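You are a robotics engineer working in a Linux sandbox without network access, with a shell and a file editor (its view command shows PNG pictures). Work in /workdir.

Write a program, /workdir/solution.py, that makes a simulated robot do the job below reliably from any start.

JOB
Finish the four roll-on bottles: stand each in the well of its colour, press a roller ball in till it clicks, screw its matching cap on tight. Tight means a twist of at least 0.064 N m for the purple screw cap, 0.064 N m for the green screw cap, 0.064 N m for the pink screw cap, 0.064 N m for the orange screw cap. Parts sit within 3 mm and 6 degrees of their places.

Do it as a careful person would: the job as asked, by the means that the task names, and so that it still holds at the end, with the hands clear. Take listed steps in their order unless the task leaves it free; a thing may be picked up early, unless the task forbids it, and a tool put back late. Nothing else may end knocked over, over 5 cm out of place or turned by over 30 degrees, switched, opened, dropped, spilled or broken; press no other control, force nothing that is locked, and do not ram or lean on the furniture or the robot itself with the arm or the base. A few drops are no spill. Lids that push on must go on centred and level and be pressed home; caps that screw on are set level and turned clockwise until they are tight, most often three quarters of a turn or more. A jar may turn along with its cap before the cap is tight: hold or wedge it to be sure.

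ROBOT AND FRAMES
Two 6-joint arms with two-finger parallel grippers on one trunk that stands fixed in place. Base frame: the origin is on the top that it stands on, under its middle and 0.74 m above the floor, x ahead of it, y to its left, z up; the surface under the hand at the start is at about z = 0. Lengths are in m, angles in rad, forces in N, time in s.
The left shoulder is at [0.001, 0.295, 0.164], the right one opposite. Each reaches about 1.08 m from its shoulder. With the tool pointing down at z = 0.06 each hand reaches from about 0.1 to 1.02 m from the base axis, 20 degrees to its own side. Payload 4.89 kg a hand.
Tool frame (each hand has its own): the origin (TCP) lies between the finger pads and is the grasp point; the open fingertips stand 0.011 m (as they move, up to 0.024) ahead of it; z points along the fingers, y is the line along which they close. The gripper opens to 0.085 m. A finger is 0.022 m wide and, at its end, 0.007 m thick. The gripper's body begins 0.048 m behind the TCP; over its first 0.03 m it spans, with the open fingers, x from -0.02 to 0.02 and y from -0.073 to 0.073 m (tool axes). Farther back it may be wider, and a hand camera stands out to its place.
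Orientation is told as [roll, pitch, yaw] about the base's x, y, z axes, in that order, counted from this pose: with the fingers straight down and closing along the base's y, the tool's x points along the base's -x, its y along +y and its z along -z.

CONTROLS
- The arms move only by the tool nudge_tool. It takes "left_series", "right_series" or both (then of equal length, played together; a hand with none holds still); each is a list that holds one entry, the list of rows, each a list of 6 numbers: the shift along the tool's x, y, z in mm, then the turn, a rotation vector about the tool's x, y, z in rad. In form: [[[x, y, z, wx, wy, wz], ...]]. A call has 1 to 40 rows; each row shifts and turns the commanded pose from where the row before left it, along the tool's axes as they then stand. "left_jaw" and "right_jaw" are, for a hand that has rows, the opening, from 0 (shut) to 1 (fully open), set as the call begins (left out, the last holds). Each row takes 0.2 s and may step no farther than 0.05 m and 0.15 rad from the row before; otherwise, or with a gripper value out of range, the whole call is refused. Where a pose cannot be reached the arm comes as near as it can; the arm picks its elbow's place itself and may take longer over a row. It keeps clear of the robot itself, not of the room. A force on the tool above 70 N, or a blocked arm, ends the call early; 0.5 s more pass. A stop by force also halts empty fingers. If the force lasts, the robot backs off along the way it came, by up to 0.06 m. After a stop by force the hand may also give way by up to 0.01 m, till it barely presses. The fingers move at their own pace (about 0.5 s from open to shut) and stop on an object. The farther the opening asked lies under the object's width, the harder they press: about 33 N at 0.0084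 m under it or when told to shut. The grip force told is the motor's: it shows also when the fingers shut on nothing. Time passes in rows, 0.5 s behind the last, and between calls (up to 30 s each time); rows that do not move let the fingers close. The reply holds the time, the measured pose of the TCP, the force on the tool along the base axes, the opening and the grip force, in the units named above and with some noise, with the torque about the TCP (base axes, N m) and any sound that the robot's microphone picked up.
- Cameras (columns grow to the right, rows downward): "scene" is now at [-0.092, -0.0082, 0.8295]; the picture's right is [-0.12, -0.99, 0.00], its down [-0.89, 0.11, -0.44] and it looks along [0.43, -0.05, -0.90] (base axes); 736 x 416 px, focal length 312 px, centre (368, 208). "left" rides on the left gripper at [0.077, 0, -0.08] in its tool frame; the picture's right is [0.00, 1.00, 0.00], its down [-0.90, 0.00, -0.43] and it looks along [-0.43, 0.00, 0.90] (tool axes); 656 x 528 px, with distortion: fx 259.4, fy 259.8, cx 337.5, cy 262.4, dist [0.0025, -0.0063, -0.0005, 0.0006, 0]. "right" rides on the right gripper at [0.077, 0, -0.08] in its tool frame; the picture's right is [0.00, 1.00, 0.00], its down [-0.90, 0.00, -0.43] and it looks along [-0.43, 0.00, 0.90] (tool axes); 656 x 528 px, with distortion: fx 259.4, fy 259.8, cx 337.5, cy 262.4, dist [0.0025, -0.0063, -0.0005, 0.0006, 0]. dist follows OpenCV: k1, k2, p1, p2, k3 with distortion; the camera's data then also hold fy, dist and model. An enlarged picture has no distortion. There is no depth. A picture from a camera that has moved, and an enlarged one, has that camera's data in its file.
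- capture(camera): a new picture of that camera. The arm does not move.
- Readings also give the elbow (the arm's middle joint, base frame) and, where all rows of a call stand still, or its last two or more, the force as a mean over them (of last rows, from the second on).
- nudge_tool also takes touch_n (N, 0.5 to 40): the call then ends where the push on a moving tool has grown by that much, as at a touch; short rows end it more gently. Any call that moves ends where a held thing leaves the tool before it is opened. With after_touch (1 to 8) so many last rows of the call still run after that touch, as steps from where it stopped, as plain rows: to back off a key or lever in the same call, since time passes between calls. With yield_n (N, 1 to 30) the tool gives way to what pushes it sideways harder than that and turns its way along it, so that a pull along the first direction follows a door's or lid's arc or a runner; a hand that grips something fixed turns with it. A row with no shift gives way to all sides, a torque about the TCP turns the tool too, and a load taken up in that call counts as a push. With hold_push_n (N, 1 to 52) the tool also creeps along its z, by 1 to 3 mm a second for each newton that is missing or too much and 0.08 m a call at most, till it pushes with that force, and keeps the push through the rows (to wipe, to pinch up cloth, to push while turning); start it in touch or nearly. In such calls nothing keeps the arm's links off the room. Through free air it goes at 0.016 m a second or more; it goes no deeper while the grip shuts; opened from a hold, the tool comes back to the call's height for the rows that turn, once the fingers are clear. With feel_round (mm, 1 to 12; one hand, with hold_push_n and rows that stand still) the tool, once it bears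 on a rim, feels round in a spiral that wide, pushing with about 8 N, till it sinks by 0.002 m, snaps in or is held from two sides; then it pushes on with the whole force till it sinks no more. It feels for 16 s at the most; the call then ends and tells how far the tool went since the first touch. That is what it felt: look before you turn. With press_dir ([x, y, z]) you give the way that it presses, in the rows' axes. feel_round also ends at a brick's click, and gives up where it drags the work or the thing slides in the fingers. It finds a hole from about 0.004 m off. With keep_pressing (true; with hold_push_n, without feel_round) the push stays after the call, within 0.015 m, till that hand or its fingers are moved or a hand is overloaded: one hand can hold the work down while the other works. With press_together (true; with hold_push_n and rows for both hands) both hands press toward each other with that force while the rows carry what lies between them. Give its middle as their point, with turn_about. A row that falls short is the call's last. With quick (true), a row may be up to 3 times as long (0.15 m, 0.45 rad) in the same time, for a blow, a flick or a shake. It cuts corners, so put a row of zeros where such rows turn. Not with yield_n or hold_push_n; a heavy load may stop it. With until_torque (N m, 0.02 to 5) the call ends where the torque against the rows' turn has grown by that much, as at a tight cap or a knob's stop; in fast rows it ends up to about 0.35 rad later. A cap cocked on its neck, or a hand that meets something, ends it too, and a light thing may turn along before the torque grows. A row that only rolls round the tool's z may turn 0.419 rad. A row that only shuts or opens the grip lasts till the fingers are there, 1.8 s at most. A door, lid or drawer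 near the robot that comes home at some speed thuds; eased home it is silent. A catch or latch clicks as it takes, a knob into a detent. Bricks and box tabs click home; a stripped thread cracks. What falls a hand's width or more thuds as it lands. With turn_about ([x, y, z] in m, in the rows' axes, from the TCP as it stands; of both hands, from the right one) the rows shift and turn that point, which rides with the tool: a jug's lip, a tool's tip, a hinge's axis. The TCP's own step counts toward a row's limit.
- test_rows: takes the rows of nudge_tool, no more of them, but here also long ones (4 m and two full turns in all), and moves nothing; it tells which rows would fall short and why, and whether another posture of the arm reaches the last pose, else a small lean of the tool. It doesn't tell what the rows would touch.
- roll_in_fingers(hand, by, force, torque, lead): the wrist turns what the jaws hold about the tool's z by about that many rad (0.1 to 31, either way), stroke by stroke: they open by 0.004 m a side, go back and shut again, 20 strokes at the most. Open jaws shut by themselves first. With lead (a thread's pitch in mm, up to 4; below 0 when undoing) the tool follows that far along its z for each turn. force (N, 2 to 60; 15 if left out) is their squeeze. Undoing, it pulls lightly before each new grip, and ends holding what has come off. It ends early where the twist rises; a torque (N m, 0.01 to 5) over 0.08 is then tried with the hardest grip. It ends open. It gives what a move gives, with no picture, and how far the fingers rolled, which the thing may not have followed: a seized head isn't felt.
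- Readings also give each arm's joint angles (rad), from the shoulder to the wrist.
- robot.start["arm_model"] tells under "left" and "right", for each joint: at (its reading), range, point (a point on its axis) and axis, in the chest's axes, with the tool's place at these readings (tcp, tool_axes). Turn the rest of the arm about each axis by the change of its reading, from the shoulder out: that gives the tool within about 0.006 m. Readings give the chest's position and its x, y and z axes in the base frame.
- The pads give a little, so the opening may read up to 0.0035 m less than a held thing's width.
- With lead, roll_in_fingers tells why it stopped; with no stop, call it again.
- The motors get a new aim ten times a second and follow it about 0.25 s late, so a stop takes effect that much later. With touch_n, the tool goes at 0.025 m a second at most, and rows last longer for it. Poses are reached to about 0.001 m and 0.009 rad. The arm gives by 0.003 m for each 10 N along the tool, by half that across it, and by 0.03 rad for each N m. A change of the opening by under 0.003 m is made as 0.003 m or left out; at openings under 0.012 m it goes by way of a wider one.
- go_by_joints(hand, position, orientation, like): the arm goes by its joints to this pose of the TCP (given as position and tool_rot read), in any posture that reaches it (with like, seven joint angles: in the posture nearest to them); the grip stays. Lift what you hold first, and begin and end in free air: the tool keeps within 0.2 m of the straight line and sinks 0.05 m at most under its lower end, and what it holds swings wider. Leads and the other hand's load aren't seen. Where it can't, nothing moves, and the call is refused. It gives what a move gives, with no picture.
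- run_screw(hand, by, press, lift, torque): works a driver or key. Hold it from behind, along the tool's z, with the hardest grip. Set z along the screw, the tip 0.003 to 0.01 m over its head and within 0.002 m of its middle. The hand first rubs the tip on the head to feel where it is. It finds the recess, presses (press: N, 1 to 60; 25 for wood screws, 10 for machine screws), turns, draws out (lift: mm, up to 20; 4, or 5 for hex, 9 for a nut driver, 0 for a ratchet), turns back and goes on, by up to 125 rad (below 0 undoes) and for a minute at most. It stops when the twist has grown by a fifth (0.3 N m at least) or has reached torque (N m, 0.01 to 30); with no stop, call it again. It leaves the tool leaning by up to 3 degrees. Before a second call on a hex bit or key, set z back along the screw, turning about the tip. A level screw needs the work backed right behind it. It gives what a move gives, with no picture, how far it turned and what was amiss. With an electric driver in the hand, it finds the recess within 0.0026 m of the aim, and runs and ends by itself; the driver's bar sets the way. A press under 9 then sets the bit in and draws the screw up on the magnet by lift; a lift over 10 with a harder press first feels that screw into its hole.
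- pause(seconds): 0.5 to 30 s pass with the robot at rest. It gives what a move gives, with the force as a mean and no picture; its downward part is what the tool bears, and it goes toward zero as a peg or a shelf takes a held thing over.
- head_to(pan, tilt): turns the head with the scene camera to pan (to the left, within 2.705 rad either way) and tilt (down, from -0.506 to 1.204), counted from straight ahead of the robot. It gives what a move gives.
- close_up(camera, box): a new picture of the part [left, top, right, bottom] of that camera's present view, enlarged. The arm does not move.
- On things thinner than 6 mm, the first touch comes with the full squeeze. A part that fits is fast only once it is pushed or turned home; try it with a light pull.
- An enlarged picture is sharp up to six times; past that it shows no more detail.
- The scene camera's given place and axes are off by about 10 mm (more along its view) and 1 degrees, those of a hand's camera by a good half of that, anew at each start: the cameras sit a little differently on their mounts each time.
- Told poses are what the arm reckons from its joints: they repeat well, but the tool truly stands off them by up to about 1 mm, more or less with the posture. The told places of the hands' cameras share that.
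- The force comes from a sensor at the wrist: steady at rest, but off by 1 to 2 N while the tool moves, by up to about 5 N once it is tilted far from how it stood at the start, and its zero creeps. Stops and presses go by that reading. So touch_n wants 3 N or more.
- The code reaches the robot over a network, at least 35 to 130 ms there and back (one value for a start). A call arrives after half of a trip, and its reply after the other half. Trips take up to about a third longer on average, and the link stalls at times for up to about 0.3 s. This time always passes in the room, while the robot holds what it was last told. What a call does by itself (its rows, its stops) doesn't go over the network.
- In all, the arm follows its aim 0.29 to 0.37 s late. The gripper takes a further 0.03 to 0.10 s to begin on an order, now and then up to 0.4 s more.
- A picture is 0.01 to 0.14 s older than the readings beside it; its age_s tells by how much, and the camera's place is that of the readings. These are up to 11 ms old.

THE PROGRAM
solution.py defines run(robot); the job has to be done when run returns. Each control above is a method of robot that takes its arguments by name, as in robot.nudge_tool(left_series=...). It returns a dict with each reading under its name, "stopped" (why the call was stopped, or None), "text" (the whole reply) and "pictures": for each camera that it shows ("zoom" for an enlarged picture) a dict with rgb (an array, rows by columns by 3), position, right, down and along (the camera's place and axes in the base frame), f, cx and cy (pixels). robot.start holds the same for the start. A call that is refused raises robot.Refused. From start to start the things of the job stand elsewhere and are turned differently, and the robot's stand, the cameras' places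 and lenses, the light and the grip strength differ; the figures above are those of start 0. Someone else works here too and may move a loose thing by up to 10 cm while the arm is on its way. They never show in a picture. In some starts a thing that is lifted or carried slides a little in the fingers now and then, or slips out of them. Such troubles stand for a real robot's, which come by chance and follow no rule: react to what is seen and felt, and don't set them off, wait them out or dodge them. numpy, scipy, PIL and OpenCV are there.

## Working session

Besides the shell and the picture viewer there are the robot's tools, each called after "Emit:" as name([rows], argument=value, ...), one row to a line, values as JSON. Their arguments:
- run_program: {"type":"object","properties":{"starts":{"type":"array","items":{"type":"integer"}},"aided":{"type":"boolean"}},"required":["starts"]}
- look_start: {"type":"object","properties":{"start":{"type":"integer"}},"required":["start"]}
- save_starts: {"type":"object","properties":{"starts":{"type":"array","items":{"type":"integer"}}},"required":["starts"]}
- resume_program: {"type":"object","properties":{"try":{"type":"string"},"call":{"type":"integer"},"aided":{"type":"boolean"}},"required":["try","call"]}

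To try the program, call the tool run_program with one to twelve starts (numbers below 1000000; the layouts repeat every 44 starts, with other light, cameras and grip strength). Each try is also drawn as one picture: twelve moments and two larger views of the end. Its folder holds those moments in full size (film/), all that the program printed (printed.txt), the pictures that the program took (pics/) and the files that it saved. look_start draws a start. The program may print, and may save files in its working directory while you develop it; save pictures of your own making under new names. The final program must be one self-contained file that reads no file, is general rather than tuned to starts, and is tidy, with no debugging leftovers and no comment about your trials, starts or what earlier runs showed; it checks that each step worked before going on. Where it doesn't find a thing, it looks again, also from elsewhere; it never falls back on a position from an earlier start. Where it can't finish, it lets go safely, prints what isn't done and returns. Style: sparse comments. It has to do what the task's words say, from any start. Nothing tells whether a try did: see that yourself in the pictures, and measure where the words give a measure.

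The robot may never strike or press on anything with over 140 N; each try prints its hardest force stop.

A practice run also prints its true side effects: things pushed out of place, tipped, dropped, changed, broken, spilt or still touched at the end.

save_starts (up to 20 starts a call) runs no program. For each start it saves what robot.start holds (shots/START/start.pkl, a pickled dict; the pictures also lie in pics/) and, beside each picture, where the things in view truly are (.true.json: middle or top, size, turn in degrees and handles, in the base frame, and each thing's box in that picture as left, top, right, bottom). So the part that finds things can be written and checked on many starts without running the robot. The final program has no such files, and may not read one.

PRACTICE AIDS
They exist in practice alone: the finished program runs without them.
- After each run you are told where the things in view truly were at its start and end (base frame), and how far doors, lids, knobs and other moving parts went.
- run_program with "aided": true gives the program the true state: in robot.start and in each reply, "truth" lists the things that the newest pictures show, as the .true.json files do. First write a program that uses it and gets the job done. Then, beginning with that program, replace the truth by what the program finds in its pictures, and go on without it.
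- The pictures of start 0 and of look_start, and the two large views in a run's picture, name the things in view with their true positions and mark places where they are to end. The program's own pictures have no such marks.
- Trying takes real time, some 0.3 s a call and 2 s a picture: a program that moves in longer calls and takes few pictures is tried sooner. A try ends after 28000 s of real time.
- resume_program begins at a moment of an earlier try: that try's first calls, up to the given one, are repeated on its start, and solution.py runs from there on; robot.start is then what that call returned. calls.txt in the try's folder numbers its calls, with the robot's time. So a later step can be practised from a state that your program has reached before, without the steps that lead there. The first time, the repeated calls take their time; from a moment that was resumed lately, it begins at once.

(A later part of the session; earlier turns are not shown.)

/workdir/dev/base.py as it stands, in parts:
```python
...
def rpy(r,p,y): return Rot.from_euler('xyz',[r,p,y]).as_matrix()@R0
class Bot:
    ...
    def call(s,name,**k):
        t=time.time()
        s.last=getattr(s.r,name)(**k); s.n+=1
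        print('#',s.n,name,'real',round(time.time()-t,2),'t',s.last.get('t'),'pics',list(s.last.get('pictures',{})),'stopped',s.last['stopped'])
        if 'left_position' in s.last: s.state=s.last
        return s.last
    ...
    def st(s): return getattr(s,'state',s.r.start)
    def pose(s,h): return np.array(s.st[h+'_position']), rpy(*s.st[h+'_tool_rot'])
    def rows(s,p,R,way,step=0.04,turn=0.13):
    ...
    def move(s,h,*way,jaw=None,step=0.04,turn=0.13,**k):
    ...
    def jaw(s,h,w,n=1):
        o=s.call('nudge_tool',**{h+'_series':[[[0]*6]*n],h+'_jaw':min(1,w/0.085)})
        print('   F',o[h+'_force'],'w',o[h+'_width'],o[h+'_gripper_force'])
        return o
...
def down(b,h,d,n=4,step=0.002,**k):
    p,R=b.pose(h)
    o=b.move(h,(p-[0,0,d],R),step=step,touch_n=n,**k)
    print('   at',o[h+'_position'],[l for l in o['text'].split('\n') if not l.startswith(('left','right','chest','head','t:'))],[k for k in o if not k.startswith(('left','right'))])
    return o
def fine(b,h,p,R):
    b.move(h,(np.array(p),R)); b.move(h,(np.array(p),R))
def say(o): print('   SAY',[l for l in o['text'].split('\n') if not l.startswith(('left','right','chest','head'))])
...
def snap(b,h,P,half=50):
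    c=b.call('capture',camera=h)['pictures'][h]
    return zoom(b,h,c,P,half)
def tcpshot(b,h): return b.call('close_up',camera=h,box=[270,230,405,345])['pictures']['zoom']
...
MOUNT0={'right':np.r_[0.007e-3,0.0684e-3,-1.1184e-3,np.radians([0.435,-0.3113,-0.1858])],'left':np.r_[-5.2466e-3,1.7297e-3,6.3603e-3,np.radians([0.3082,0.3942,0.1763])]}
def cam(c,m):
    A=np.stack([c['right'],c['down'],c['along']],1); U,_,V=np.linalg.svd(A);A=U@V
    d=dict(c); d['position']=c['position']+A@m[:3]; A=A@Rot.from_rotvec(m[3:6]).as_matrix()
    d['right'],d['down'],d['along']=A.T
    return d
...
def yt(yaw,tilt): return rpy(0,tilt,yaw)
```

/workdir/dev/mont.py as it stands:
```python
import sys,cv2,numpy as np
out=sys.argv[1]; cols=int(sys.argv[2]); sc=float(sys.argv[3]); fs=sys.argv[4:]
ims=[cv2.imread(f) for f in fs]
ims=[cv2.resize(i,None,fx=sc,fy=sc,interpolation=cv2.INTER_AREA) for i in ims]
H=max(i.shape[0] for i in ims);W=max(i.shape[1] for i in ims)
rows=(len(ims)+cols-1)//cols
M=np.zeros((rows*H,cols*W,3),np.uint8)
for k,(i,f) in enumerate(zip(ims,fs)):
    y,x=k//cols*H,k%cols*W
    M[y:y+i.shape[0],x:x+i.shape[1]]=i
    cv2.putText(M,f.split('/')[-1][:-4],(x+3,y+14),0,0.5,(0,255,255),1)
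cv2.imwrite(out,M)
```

View /workdir/dev/m.png

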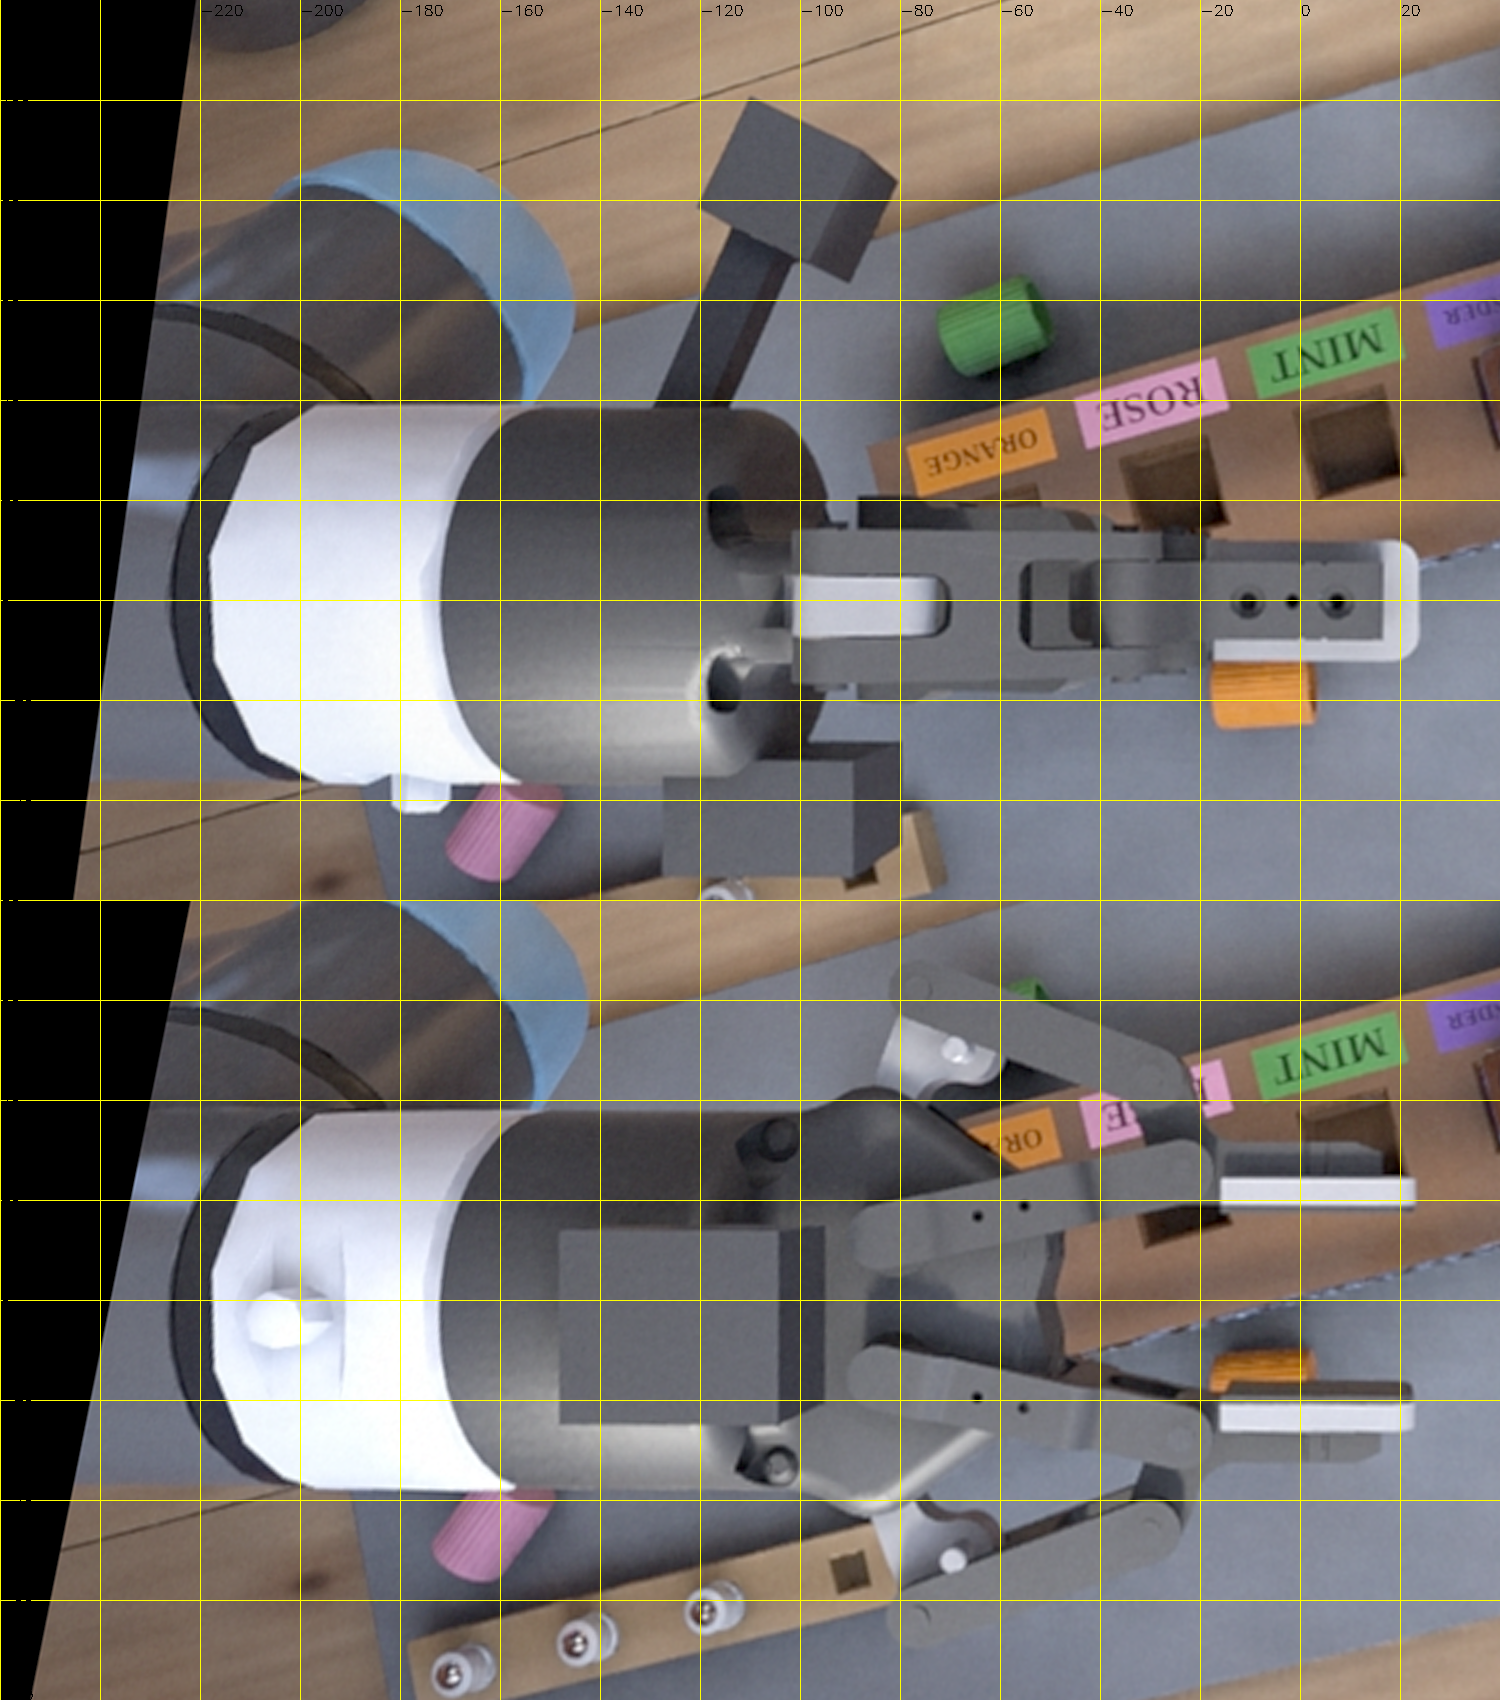

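```bash
cd /workdir; cat > dev/e5.py <<'E'
def run(robot):
    b=Bot(robot); b.state=b.call('pause',seconds=0.5)
    def frame(o,a):
        a=np.radians(a);u=np.array([np.cos(a),np.sin(a),0]);v=np.array([-u[1],u[0],0])
        return lambda x,y,z: np.array([o[0],o[1],0])+u*x+v*y+[0,0,z], a+np.pi/2
    FL,aL=frame((.29399,-.03485),-75.25); FR,aR=frame((.29401,-.03378),-75.39)
    b.move('left',([0.3,0.3,0.3],yt(0,0)))
    o=b.call('test_rows',left_series=[b.rows(*b.pose('left'),[([0.35,0.25,0.3],yt(-1.2,-0.9)),([0.45,0.35,0.3],yt(-0.2,-0.9))])]); print(o['text'])
    up=np.array([0,0,1.]); a=-np.array([np.cos(1.8296),np.sin(1.8296),0]); c=np.array([0.31906,-0.36057,0.024])
    R=yt(1.8296-np.pi,np.pi/4); p=c-0.0022*up-0.004*a-0.024*R[:,2]
    b.move('right',([0.3,-0.1,0.18],yt(0,0)),(p+[0,0,0.1],R),(p-0.04*R[:,2],R),jaw=0.04); say(b.last)
    b.move('right',(p,R),step=0.01); tcpshot(b,'right')
    b.jaw('right',0,3); tcpshot(b,'right')
    R2=yt(0,-np.pi/4); c2=np.array([0.33,-0.22,0.012+0.0155]); 
    G=R.T@(c-p); p2=c2-R2@G; print(R2@R.T@a)
    b.move('right',(p+[0,0,0.08],R),(p2+[0,0,0.08],R2),(p2+[0,0,0.006],R2)); tcpshot(b,'right')
    down(b,'right',0.012,4,0.001)
    b.jaw('right',0.04,2); tcpshot(b,'right')
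    b.move('right',(p2-0.04*R2[:,2],R2),(c2+[0,0,0.07],yt(aR,0)))
    z=cam(snap(b,'right',c2,55),MOUNT0['right'])
    R=yt(aR,0)
    b.move('right',(c2+[0,0,0.024-0.003],R)); b.jaw('right',0,3); tcpshot(b,'right')
    b.move('right',(c2+[0,0,0.13],R),(FR(-0.084,0,0.155),R)); fine(b,'right',FR(-0.084,0,0.149),R); tcpshot(b,'right')
    down(b,'right',0.04,4,0.001);tcpshot(b,'right')
    for i in range(24):
        o=b.call('nudge_tool',right_series=[[[0,0,0.12,0,0,0.15 if i>5 else 0.3]]+[[0]*6]*2]); say(o); print(o['right_position'],o['right_tool_rot'],o['right_force'],o['right_ft_torque'],o['right_width'])
E
cat dev/base.py dev/e5.py > solution.py
```

```text
(no output)
```

Emit:
resume_program(try="runs/008_start0", call=69, aided=true)

```text
start 0: the program ran to its end; ended at 149 s after 49 calls; force stops 0; side effects: none; picture: runs/010_start0/film.png
truly, at the start (base frame, m): lavender oil bottle middle [0.419, 0.008, 0.048], turned 155.0 degrees; mint oil bottle middle [0.16, 0.242, 0.048], turned -170.0 degrees; rose oil bottle middle [0.189, 0.057, 0.048], turned -145.0 degrees; orange oil bottle middle [0.183, 0.112, 0.048], turned 33.0 degrees; roller ball middle [0.424, -0.173, 0.031], turned -75.0 degrees; purple screw cap middle [0.322, -0.36, 0.024], turned -87.0 degrees; roller ball middle [0.436, -0.216, 0.031], turned -75.0 degrees; green screw cap middle [0.248, -0.125, 0.024], turned 116.0 degrees; roller ball middle [0.447, -0.26, 0.031], turned -75.0 degrees; pink screw cap middle [0.413, -0.298, 0.024], turned -82.0 degrees; roller ball middle [0.459, -0.303, 0.031], turned -75.0 degrees; orange screw cap middle [0.366, -0.037, 0.024], turned 137.0 degrees; roll-on bottle leaflet middle [0.576, 0.033, 0.133],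 turned -72.0 degrees; capping block middle [0.294, -0.034, 0.03], turned -75.0 degrees; grey work board middle [0.313, -0.029, 0.014], turned -75.0 degrees
truly, at the end (base frame, m): lavender oil bottle middle [0.273, 0.047, 0.06], turned -165.0 degrees; mint oil bottle middle [0.161, 0.242, 0.048], turned -170.0 degrees; rose oil bottle middle [0.189, 0.057, 0.048], turned -145.0 degrees; orange oil bottle middle [0.183, 0.112, 0.048], turned 33.0 degrees; roller ball middle [0.273, 0.047, 0.098], turned -76.0 degrees; purple screw cap middle [0.351, -0.287, 0.028], turned -84.0 degrees; roller ball middle [0.436, -0.216, 0.031], turned -75.0 degrees; green screw cap middle [0.245, -0.126, 0.024], turned -161.0 degrees; roller ball middle [0.447, -0.26, 0.031], turned -75.0 degrees; pink screw cap middle [0.412, -0.301, 0.024], turned -127.0 degrees; roller ball middle [0.459, -0.303, 0.031], turned -75.0 degrees; orange screw cap middle [0.364, -0.037, 0.024], turned -176.0 degrees; capping block middle [0.294, -0.034, 0.03], turned -75.0 degrees; grey work board middle [0.313, -0.029, 0.014], turned -75.0 degrees; roll-on bottle leaflet middle [0.576, 0.033, 0.133], turned -72.0 degrees
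 or arm so far: 49 N', 'stops so far: 1']
[0.2769, 0.0438, 0.1343] [-0.018, 0.004, -2.199] [-1.9, 0.1, 4.3] [0.01, -0.1, -0.01] 0.0
# 40 nudge_tool real 4.22 t 140.9 pics [] stopped None
   SAY ['t: 140.9', 'hardest press of base, trunk or arm so far: 49 N', 'stops so far: 1']
[0.2779, 0.0428, 0.1343] [-0.019, 0.006, -2.208] [-3.1, 1.5, 4.3] [0.02, -0.15, 0.0] 0.0
# 41 nudge_tool real 3.88 t 141.8 pics [] stopped None
   SAY ['t: 141.8', 'hardest press of base, trunk or arm so far: 49 N', 'stops so far: 1']
[0.2785, 0.0424, 0.1344] [-0.03, 0.002, -2.21] [-3.6, 2.1, 4.3] [0.07, -0.13, -0.02] 0.0
# 42 nudge_tool real 4.28 t 142.7 pics [] stopped None
   SAY ['t: 142.7', 'hardest press of base, trunk or arm so far: 49 N', 'stops so far: 1']
[0.2796, 0.0412, 0.1343] [-0.036, 0.005, -2.218] [-3.7, 2.4, 5.2] [0.25, -0.06, -0.01] 0.0
# 43 nudge_tool real 4.16 t 143.7 pics [] stopped None
   SAY ['t: 143.7', 'hardest press of base, trunk or arm so far: 49 N', 'stops so far: 1']
[0.2811, 0.0403, 0.1342] [-0.035, 0.003, -2.22] [-3.0, 2.5, 3.8] [0.09, -0.09, -0.01] 0.0
# 44 nudge_tool real 4.23 t 144.6 pics [] stopped None
   SAY ['t: 144.6', 'hardest press of base, trunk or arm so far: 49 N', 'stops so far: 1']
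[0.2817, 0.0394, 0.1341] [-0.04, 0.007, -2.229] [-3.7, 3.2, 4.1] [0.06, -0.05, -0.02] 0.0
# 45 nudge_tool real 4.18 t 145.6 pics [] stopped None
   SAY ['t: 145.6', 'hardest press of base, trunk or arm so far: 49 N', 'stops so far: 1']
[0.2832, 0.0374, 0.1318] [-0.038, 0.004, -2.229] [-1.3, 0.1, -0.9] [-0.04, -0.19, 0.01] 0.0
# 46 nudge_tool real 1.97 t 146.5 pics [] stopped None
   SAY ['t: 146.5', 'hardest press of base, trunk or arm so far: 49 N', 'stops so far: 1']
[0.2838, 0.0362, 0.1319] [-0.045, 0.0, -2.237] [-1.6, -0.7, -0.4] [0.08, -0.23, -0.02] 0.0
# 47 nudge_tool real 1.65 t 147.4 pics [] stopped None
   SAY ['t: 147.4', 'hardest press of base, trunk or arm so far: 49 N', 'stops so far: 1']
[0.2857, 0.0359, 0.1319] [-0.047, 0.0, -2.237] [-1.7, -0.1, -0.9] [-0.01, -0.25, 0.0] 0.0
# 48 nudge_tool real 1.85 t 148.4 pics [] stopped None
   SAY ['t: 148.4', 'hardest press of base, trunk or arm so far: 49 N', 'stops so far: 1']
[0.2867, 0.0348, 0.1327] [-0.056, 0.002, -2.246] [-1.4, -0.8, -0.2] [0.07, -0.17, -0.02] 0.0
# 49 nudge_tool real 1.76 t 149.3 pics [] stopped None
   SAY ['t: 149.3', 'hardest press of base, trunk or arm so far: 49 N', 'stops so far: 1']
[0.2877, 0.0338, 0.1325] [-0.054, 0.002, -2.244] [-1.1, -0.6, -0.8] [0.07, -0.14, -0.03] 0.0
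```

```bash
cd /workdir; head -52 runs/010_start0/printed.txt | cut -c1-330 | grep -v "capture\|close_up"; python3 dev/mont.py dev/m.png 4 0.75 $(ls runs/010_start0/pics/*zoom.png)
```

```text
# 1 pause real 2.19 t 88.5 pics [] stopped None
# 2 nudge_tool real 5.12 t 91.5 pics [] stopped None
   err mm [ 0.  -0.2  0.1] rot [-0.003 -0.     0.003] F [-0.5, -0.2, -0.1] T [0.02, -0.08, 0.0] w 0.0852 0.0
# 3 test_rows real 0.33 t None pics [] stopped None
left hand would fall short: row 15, 16, 17, 18, 19, 20 (row 15: the arm would meet the robot's body; short by 0.017 m and 0.122 rad; another posture of the arm reaches the last pose)
# 4 nudge_tool real 8.65 t 96.7 pics [] stopped stopped in row 18 (right hand): the arm was blocked (forearm on something outside); the commanded pose is now the measured one
   err mm [ 0.1 25.9 39.2] rot [0.0014 0.0011 0.0057] F [-0.7, -4.7, 0.3] T [0.4, -0.06, -0.21] w 0.0404 0.1
   SAY ['t: 96.7', 'the right forearm leant on something, up to 54 N', 'hardest press of base, trunk or arm so far: 49 N', 'stops so far: 1', 'stopped in row 18 (right hand): the arm was blocked (forearm on something outside); the commanded pose is now the measured one']
# 5 nudge_tool real 3.96 t 98.8 pics [] stopped None
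   err mm [-0.3  0.3 -0.1] rot [0.0015 0.0004 0.005 ] F [-0.3, -4.7, 0.4] T [0.41, -0.06, -0.18] w 0.0404 0.0
# 7 nudge_tool real 3.89 t 100.4 pics [] stopped None
   F [-0.7, -4.7, 0.7] w 0.0236 33.1
[-9.14872829e-17 -1.30655738e-16  1.00000000e+00]
# 9 nudge_tool real 11.72 t 104.3 pics [] stopped None
   err mm [  1.7 -45.4  73.1] rot [ 0.3028  0.391  -0.2971] F [0.7, -0.6, 0.1] T [0.09, 0.1, 0.04] w 0.0236 33.3
# 11 nudge_tool real 8.25 t 107.5 pics [] stopped None
   err mm [ 0.   0.  11.9] rot [0. 0. 0.] F [0.7, -0.6, 0.3] T [0.07, 0.12, 0.03] w 0.0236 33.0
   at [0.3169, -0.2654, 0.1195] ['hardest press of base, trunk or arm so far: 49 N', 'stops so far: 1'] ['stopped', 'text', 't', 'chest position', 'chest axes', 'head pan, tilt', 'hardest press of base, trunk or arm so far', 'stops so far', 'truth', 'pictures']
# 12 nudge_tool real 4.22 t 108.9 pics [] stopped None
   F [0.5, -0.7, 0.3] w 0.0408 0.0
# 14 nudge_tool real 1.51 t 109.9 pics [] stopped None
   err mm [-13.1 -45.4  22. ] rot [ 0.2157 -0.3624 -0.6415] F [0.7, -0.5, 0.2] T [0.06, 0.11, 0.02] w 0.0408 0.0
# 17 nudge_tool real 3.87 t 112.0 pics [] stopped None
   err mm [-0.4 -0.3 -1.1] rot [0.    0.    0.005] F [-0.8, -0.6, 0.8] T [0.05, -0.12, -0.02] w 0.0408 0.0
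# 18 nudge_tool real 2.84 t 113.6 pics [] stopped None
   F [-1.8, -0.2, -0.4] w 0.0 21.9
# 20 nudge_tool real 5.57 t 116.4 pics [] stopped None
   err mm [ 0.6  0.3 -1. ] rot [-0.0053  0.0007 -0.006 ] F [-1.1, 1.0, -0.6] T [-0.13, -0.18, 0.01] w 0.0 22.3
# 21 nudge_tool real 2.19 t 117.3 pics [] stopped None
   err mm [1.1 0.4 0.7] rot [0.    0.    0.005] F [-1.5, 0.3, -0.2] T [-0.08, -0.21, -0.01] w 0.0 22.1
# 22 nudge_tool real 1.95 t 118.3 pics [] stopped None
   err mm [-0.3 -0.3 -0.6] rot [ 0.     0.    -0.005] F [-0.8, -0.1, 0.1] T [-0.02, -0.1, 0.0] w 0.0 21.9
# 24 nudge_tool real 10.88 t 122.7 pics [] stopped stopped in row 19 (right hand): the force on the tool changed by as much as was asked; the commanded pose now lies on the row's line, as far along as the tool got
   err mm [ 0.2  0.2 25.1] rot [-0.0005  0.0019  0.001 ] F [-1.2, -0.6, 0.0] T [0.03, -0.14, 0.0] w 0.0 21.8
   at [0.2727, 0.0474, 0.1335] ['hardest press of base, trunk or arm so far: 49 N', 'stops so far: 1', "stopped in row 19 (right hand): the force on the tool changed by as much as was asked; the commanded pose now lies on the row's line, as far along as the tool got"] ['stopped', 'text', 't', 'chest position', 'chest axes', 'hea
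# 26 nudge_tool real 5.22 t 124.1 pics [] stopped None
   SAY ['t: 124.1', 'hardest press of base, trunk or arm so far: 49 N', 'stops so far: 1']
[0.2727, 0.0474, 0.1336] [0.0, 0.002, -0.045] [-1.1, -0.2, 0.7] [0.03, -0.15, -0.01] 0.0
# 27 nudge_tool real 5.67 t 125.5 pics [] stopped None
   SAY ['t: 125.5', 'hardest press of base, trunk or arm so far: 49 N', 'stops so far: 1']
[0.2727, 0.0474, 0.1336] [0.0, 0.002, -0.351] [-0.9, -0.7, -0.3] [0.08, -0.12, 0.0] 0.0
# 28 nudge_tool real 4.9 t 126.8 pics [] stopped None
   SAY ['t: 126.8', 'hardest press of base, trunk or arm so far: 49 N', 'stops so far: 1']
```

View /workdir/dev/m.png

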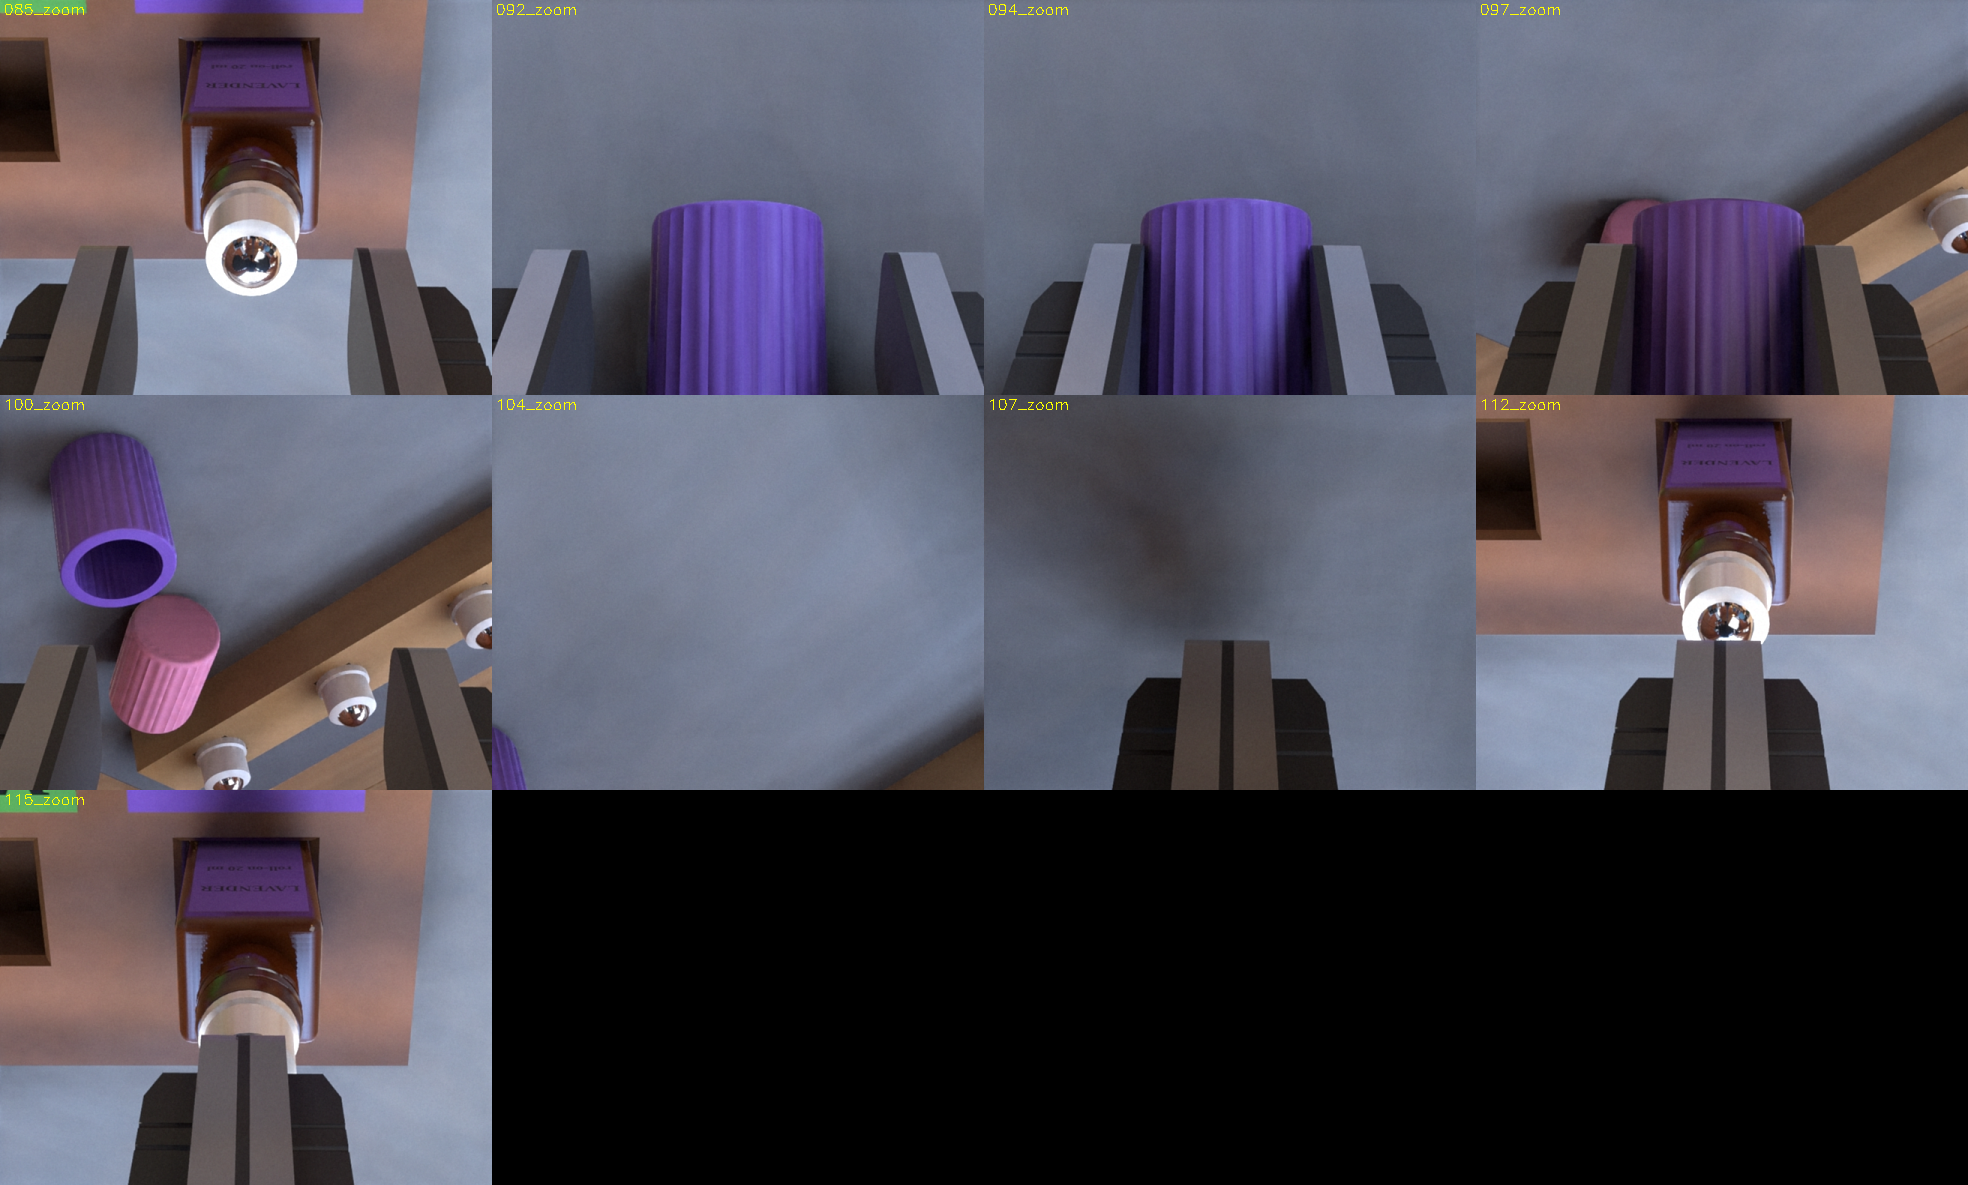

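```bash
cd /workdir; cat > dev/kin.py <<'E'
import numpy as np
UP = np.array([0.0, 0.0, 1.0])
SIDE = {"left": 1, "right": -1}
Q_LOW = np.array([-2.967, -1.658, 0.035, -1.152, -2.967, -3.054])
Q_HIGH = np.array([2.967, 1.955, 2.862, 4.765, 2.967, 3.054])
def wrap(a): return (a + np.pi) % (2 * np.pi) - np.pi
def base_of(hand): return np.array([0.06, 0.42 * SIDE[hand], 0.164])
def plane_axes(hand, heading):
    c, s, o = np.cos(heading), np.sin(heading), np.zeros_like(heading)
    return np.stack([c, s, o], -1), SIDE[hand] * np.stack([s, -c, o], -1)
def chain(hand, q):
    e, n = plane_axes(hand, -SIDE[hand] * q[..., 0])
    a, b, c, tilt, spin = (q[..., i, None] for i in range(1, 6))
    shoulder = base_of(hand) + 0.138 * n
    elbow = shoulder + 0.425 * (np.sin(a) * e + np.cos(a) * UP)
    wrist1 = elbow - 0.131 * n + 0.392 * (np.sin(a + b) * e + np.cos(a + b) * UP)
    dip = a + b - c
    link = np.cos(dip) * e - np.sin(dip) * UP
    wrist3 = wrist1 + 0.127 * n + 0.1 * link
    z = np.cos(tilt) * n - np.sin(tilt) * (np.sin(dip) * e + np.cos(dip) * UP)
    x = -np.cos(spin) * link + SIDE[hand] * np.sin(spin) * np.cross(z, link)
    return wrist3 + 0.242 * z, np.stack([x, np.cross(z, x), z], -1), (n, shoulder, elbow, wrist1, link, wrist3)
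def joints_for(hand, p, R):
    z = R[..., 2]
    w = p - 0.242 * z - base_of(hand)
    with np.errstate(invalid="ignore"):
        reach = np.sqrt(w[..., 0] ** 2 + w[..., 1] ** 2 - 0.134 ** 2)
        heading = wrap(np.arctan2(w[..., 1], w[..., 0]) + SIDE[hand] * np.arctan2(0.134, reach))
        e, n = plane_axes(hand, heading)
        tilt = np.arccos((z * n).sum(-1))
        dip = np.arctan2(-(z * e).sum(-1), -z[..., 2])
        out, high = reach - 0.1 * np.cos(dip), w[..., 2] + 0.1 * np.sin(dip)
        b = np.arccos((out ** 2 + high ** 2 - 0.425 ** 2 - 0.392 ** 2) / (2 * 0.425 * 0.392))
        a = np.arctan2(out, high) - np.arctan2(0.392 * np.sin(b), 0.425 + 0.392 * np.cos(b))
        link = np.cos(dip)[..., None] * e - np.sin(dip)[..., None] * UP
        spin = np.arctan2(SIDE[hand] * (R[..., 0] * np.cross(z, link)).sum(-1), -(R[..., 0] * link).sum(-1))
    return np.stack([-SIDE[hand] * heading, a, b, a + b - dip, tilt, spin], -1)
E
cat > dev/k1.py <<'E'
import sys; sys.path.insert(0,'dev')
from base import *; from kin import *
np.set_printoptions(suppress=True,precision=3,linewidth=200)
L=pickle.load(open('runs/007_start0/cal0.pkl','rb'))
for l in L[::3]:
    h=l['h'];st=l['state'];q=np.delete(st[h+'_joint angles'],2);p,R,_=chain(h,q)
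    pt,Rt=np.array(st[h+'_position']),rpy(*st[h+'_tool_rot'])
    print((p-pt)*1000,Rot.from_matrix(R@Rt.T).as_rotvec(),joints_for(h,pt,Rt)-q)
a=np.radians(-75.3);u=np.array([np.cos(a),np.sin(a),0]);v=np.array([-u[1],u[0],0]);o=np.array([.294,-.034,0]);A=np.stack([u,v,UP],1)
up=UP; ax=-np.array([np.cos(1.8296),np.sin(1.8296),0]); c=np.array([0.31906,-0.36057,0.024])
R=yt(1.8296-np.pi,np.pi/4); p=c-0.0022*up-0.004*ax-0.024*R[:,2]
for P in(p-0.04*R[:,2]+[0,.0259,.0392],p):
    q=joints_for('right',P,R);print(q); 
    for x in chain('right',q)[2][1:]: print((x-o)@A)
print(chain('left',np.array([-0.759,-0.895,2.363,1.272,0.686,-1.815]))[2])
E
python3 dev/k1.py; grep -n "joint" runs/010_start0/printed.txt | head -3; cat > dev/e6.py <<'E'
def run(robot):
    b=Bot(robot); log=[]
    def rec(h):
        c=b.call('capture',camera=h)['pictures'][h]; log.append((h,c)); return c
    b.move('right',([0.45,-0.30,0.33],yt(0,0)),([0.4,-0.3,0.2],yt(0,0)))
    b.move('left',([0.45,0.1,0.34],yt(0,0)),([0.33,0.1,0.3],yt(-1.3,-1.2)));rec('left')
    b.move('left',([0.25,-0.05,0.33],yt(-1.7,-1.3)));rec('left')
    b.move('left',([0.42,-0.05,0.4],yt(-1.7,-1.3)));rec('left')
    b.move('left',([0.3,0.1,0.3],yt(-2.6,-1.1)));rec('left')
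    b.move('left',([0.15,0.17,0.3],yt(-1.9,-1.1)));rec('left')
    b.move('left',([0.4,0.2,0.3],yt(-1.3,-0.7)),([0.45,0.3,0.3],yt(0,0)),([0.5,0.35,0.3],yt(-0.9,-1.0)));rec('left')
    for pan,tilt in((-1.4,0.6),(-0.7,0.5),(0.3,0.5),(1.3,0.6),(2.5,0.6),(-2.4,0.6)):
        b.call('head_to',pan=pan,tilt=tilt); rec('scene')
    pickle.dump(log,open('geo.pkl','wb'))
E
cat dev/base.py dev/e6.py > solution.py
```

```text
[-0.08   0.237 -0.155] [0.    0.002 0.001] [ 0.    -0.001  0.001  0.001  0.001  0.001]
[0.348 0.076 0.443] [ 0.001 -0.001 -0.   ] [ 0.  0.  0. -0. -0.  0.]
[-0.348  0.559  0.157] [0.001 0.    0.001] [-0.001 -0.     0.001  0.     0.001  0.   ]
[-0.386 -0.143 -0.444] [-0.002  0.     0.   ] [-0.001 -0.001 -0.     0.001 -0.001 -0.001]
[-0.086  0.205 -0.117] [-0.     0.001  0.   ] [-0.001 -0.001  0.     0.    -0.    -0.   ]
[-0.142  0.197  0.303] [-0.001 -0.001  0.   ] [ 0.     0.001 -0.001 -0.     0.     0.   ]
[0.152 0.19  0.194] [-0.    -0.001  0.002] [ 0.     0.001 -0.001 -0.001 -0.    -0.002]
[-0.773  0.032 -0.407] [-0.     0.001 -0.002] [-0.001  0.001 -0.001 -0.001  0.001  0.001]
[0.241 0.238 0.103] [ 0. -0. -0.] [ 0.001  0.    -0.     0.    -0.     0.001]
[-0.184 -0.296  0.58 ] [-0.001  0.    -0.   ] [-0.     0.001  0.001  0.001  0.001 -0.   ]
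[-0.776 -0.187  2.413  1.516  1.202  0.397]
[ 0.243 -0.206  0.164]
[ 0.176 -0.246  0.582]
[ 0.51  -0.199  0.343]
[ 0.544  0.113 -0.652]
[ 0.51  -0.052  0.277]
[-0.79  -0.026  2.524  1.783  1.21   0.386]
[ 0.245 -0.205  0.164]
[ 0.235 -0.21   0.589]
[ 0.505 -0.206  0.275]
[ 0.547  0.103 -0.655]
[ 0.506 -0.058  0.21 ]
(array([ 0.688, -0.726,  0.   ]), array([0.155, 0.32 , 0.164]), array([-0.086,  0.092,  0.43 ]), array([0.107, 0.455, 0.47 ]), array([ 0.712,  0.675, -0.195]), array([0.266, 0.43 , 0.451]))
```

Emit:
run_program(starts=[0], aided=true)

```text
start 0: the program ran to its end; ended at 35 s after 25 calls; force stops 0; side effects: none; picture: runs/011_start0/film.png
truly, at the start (base frame, m): lavender oil bottle middle [0.419, 0.008, 0.048], turned 155.0 degrees; mint oil bottle middle [0.16, 0.242, 0.048], turned -170.0 degrees; rose oil bottle middle [0.189, 0.057, 0.048], turned -145.0 degrees; orange oil bottle middle [0.183, 0.112, 0.048], turned 33.0 degrees; roller ball middle [0.424, -0.173, 0.031], turned -75.0 degrees; purple screw cap middle [0.322, -0.36, 0.024], turned -87.0 degrees; roller ball middle [0.436, -0.216, 0.031], turned -75.0 degrees; green screw cap middle [0.248, -0.125, 0.024], turned 116.0 degrees; roller ball middle [0.447, -0.26, 0.031], turned -75.0 degrees; pink screw cap middle [0.413, -0.298, 0.024], turned -82.0 degrees; roller ball middle [0.459, -0.303, 0.031], turned -75.0 degrees; orange screw cap middle [0.366, -0.037, 0.024], turned 137.0 degrees; roll-on bottle leaflet middle [0.576, 0.033, 0.133], turned -72.0 degrees; capping block middle [0.294, -0.034, 0.03], turned -75.0 degrees; grey work board middle [0.313, -0.029, 0.014], turned -75.0 degrees
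truly, at the end (base frame, m): lavender oil bottle middle [0.419, 0.008, 0.048], turned 155.0 degrees; roller ball middle [0.424, -0.173, 0.031], turned -75.0 degrees; purple screw cap middle [0.322, -0.36, 0.024], turned -87.0 degrees; roller ball middle [0.436, -0.216, 0.031], turned -75.0 degrees; green screw cap middle [0.248, -0.125, 0.024], turned 116.0 degrees; roller ball middle [0.447, -0.26, 0.031], turned -75.0 degrees; pink screw cap middle [0.413, -0.298, 0.024], turned -82.0 degrees; roller ball middle [0.459, -0.303, 0.031], turned -75.0 degrees; orange screw cap middle [0.366, -0.037, 0.024], turned 137.0 degrees; capping block middle [0.294, -0.034, 0.03], turned -75.0 degrees; grey work board middle [0.313, -0.029, 0.014], turned -75.0 degrees; roll-on bottle leaflet middle [0.576, 0.033, 0.133], turned -72.0 degrees
# 1 nudge_tool real 2.71 t 2.1 pics [] stopped None
   err mm [-0.2  0.   0.2] rot [ 0.002 -0.002 -0.002] F [-0.8, -1.0, -0.2] T [0.1, -0.15, -0.01] w 0.0852 0.1
# 2 nudge_tool real 4.65 t 6.5 pics [] stopped None
   err mm [0.2 0.6 0.6] rot [-0.0003 -0.0027  0.0025] F [-0.7, 1.9, 2.0] T [0.31, 0.02, 0.09] w 0.0852 0.1
# 3 capture real 2.12 t None pics ['left'] stopped None
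# 4 nudge_tool real 2.17 t 8.3 pics [] stopped None
   err mm [-0.7 -0.5 -0.3] rot [ 0.0056  0.005  -0.0032] F [-1.5, 2.5, 3.3] T [0.45, -0.11, 0.34] w 0.0852 0.0
# 5 capture real 1.23 t None pics ['left'] stopped None
# 6 nudge_tool real 2.09 t 10.1 pics [] stopped None
   err mm [-0.4  0.8  0.7] rot [-0.0049  0.0012 -0.0019] F [-1.9, 2.4, 3.5] T [0.47, -0.14, 0.38] w 0.0852 0.0
# 7 capture real 1.0 t None pics ['left'] stopped None
# 8 nudge_tool real 3.42 t 12.6 pics [] stopped None
   err mm [ 0.1 -0.8  0.3] rot [0.0003 0.0013 0.0082] F [-1.7, 1.1, 3.1] T [0.11, -0.49, 0.31] w 0.0852 0.1
# 9 capture real 2.06 t None pics ['left'] stopped None
# 10 nudge_tool real 2.46 t 14.7 pics [] stopped None
   err mm [ 0.9  0.3 -1.6] rot [-0.0024 -0.0068 -0.0037] F [-1.7, 1.4, 1.7] T [0.18, -0.18, 0.34] w 0.0852 0.1
# 11 capture real 1.13 t None pics ['left'] stopped None
# 12 nudge_tool real 11.6 t 21.5 pics [] stopped None
   err mm [0.  0.  0.4] rot [ 0.0015 -0.0002 -0.0023] F [-1.0, 0.7, 0.5] T [0.13, -0.05, 0.09] w 0.0852 0.0
# 13 capture real 1.36 t None pics ['left'] stopped None
# 14 head_to real 3.33 t 23.5 pics [] stopped None
# 15 capture real 0.8 t None pics ['scene'] stopped None
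# 16 head_to real 1.78 t 25.2 pics [] stopped None
# 17 capture real 0.75 t None pics ['scene'] stopped None
# 18 head_to real 2.71 t 27.0 pics [] stopped None
# 19 capture real 0.86 t None pics ['scene'] stopped None
# 20 head_to real 1.9 t 28.8 pics [] stopped None
# 21 capture real 1.13 t None pics ['scene'] stopped None
# 22 head_to real 2.28 t 30.8 pics [] stopped None
# 23 capture real 2.21 t None pics ['scene'] stopped None
# 24 head_to real 5.1 t 35.2 pics [] stopped None
# 25 capture real 1.26 t None pics ['scene'] stopped None
```

```bash
cd /workdir; cat > dev/g2.py <<'E'
import sys; sys.path.insert(0,'dev')
from base import *
L=pickle.load(open('runs/011_start0/geo.pkl','rb'))
a=np.radians(-75.3);u=np.array([np.cos(a),np.sin(a),0]);v=np.array([-u[1],u[0],0]);o=np.array([.294,-.034,0]);A=np.stack([u,v,[0,0,1]],1)
ims=[c['rgb'][...,::-1][::-1,::-1] if h=='left' else c['rgb'][...,::-1] for h,c in L]
M=np.zeros((528*2+416*2,736*3,3),np.uint8)
for i,im in enumerate(ims):
    y=[0,528,1056,1472][i//3]; M[y:y+im.shape[0],i%3*736:i%3*736+im.shape[1]]=(255*(im/255.)**.7)
cv2.imwrite('dev/m.png',M)
E
python3 dev/g2.py
```

```text
(no output)
```

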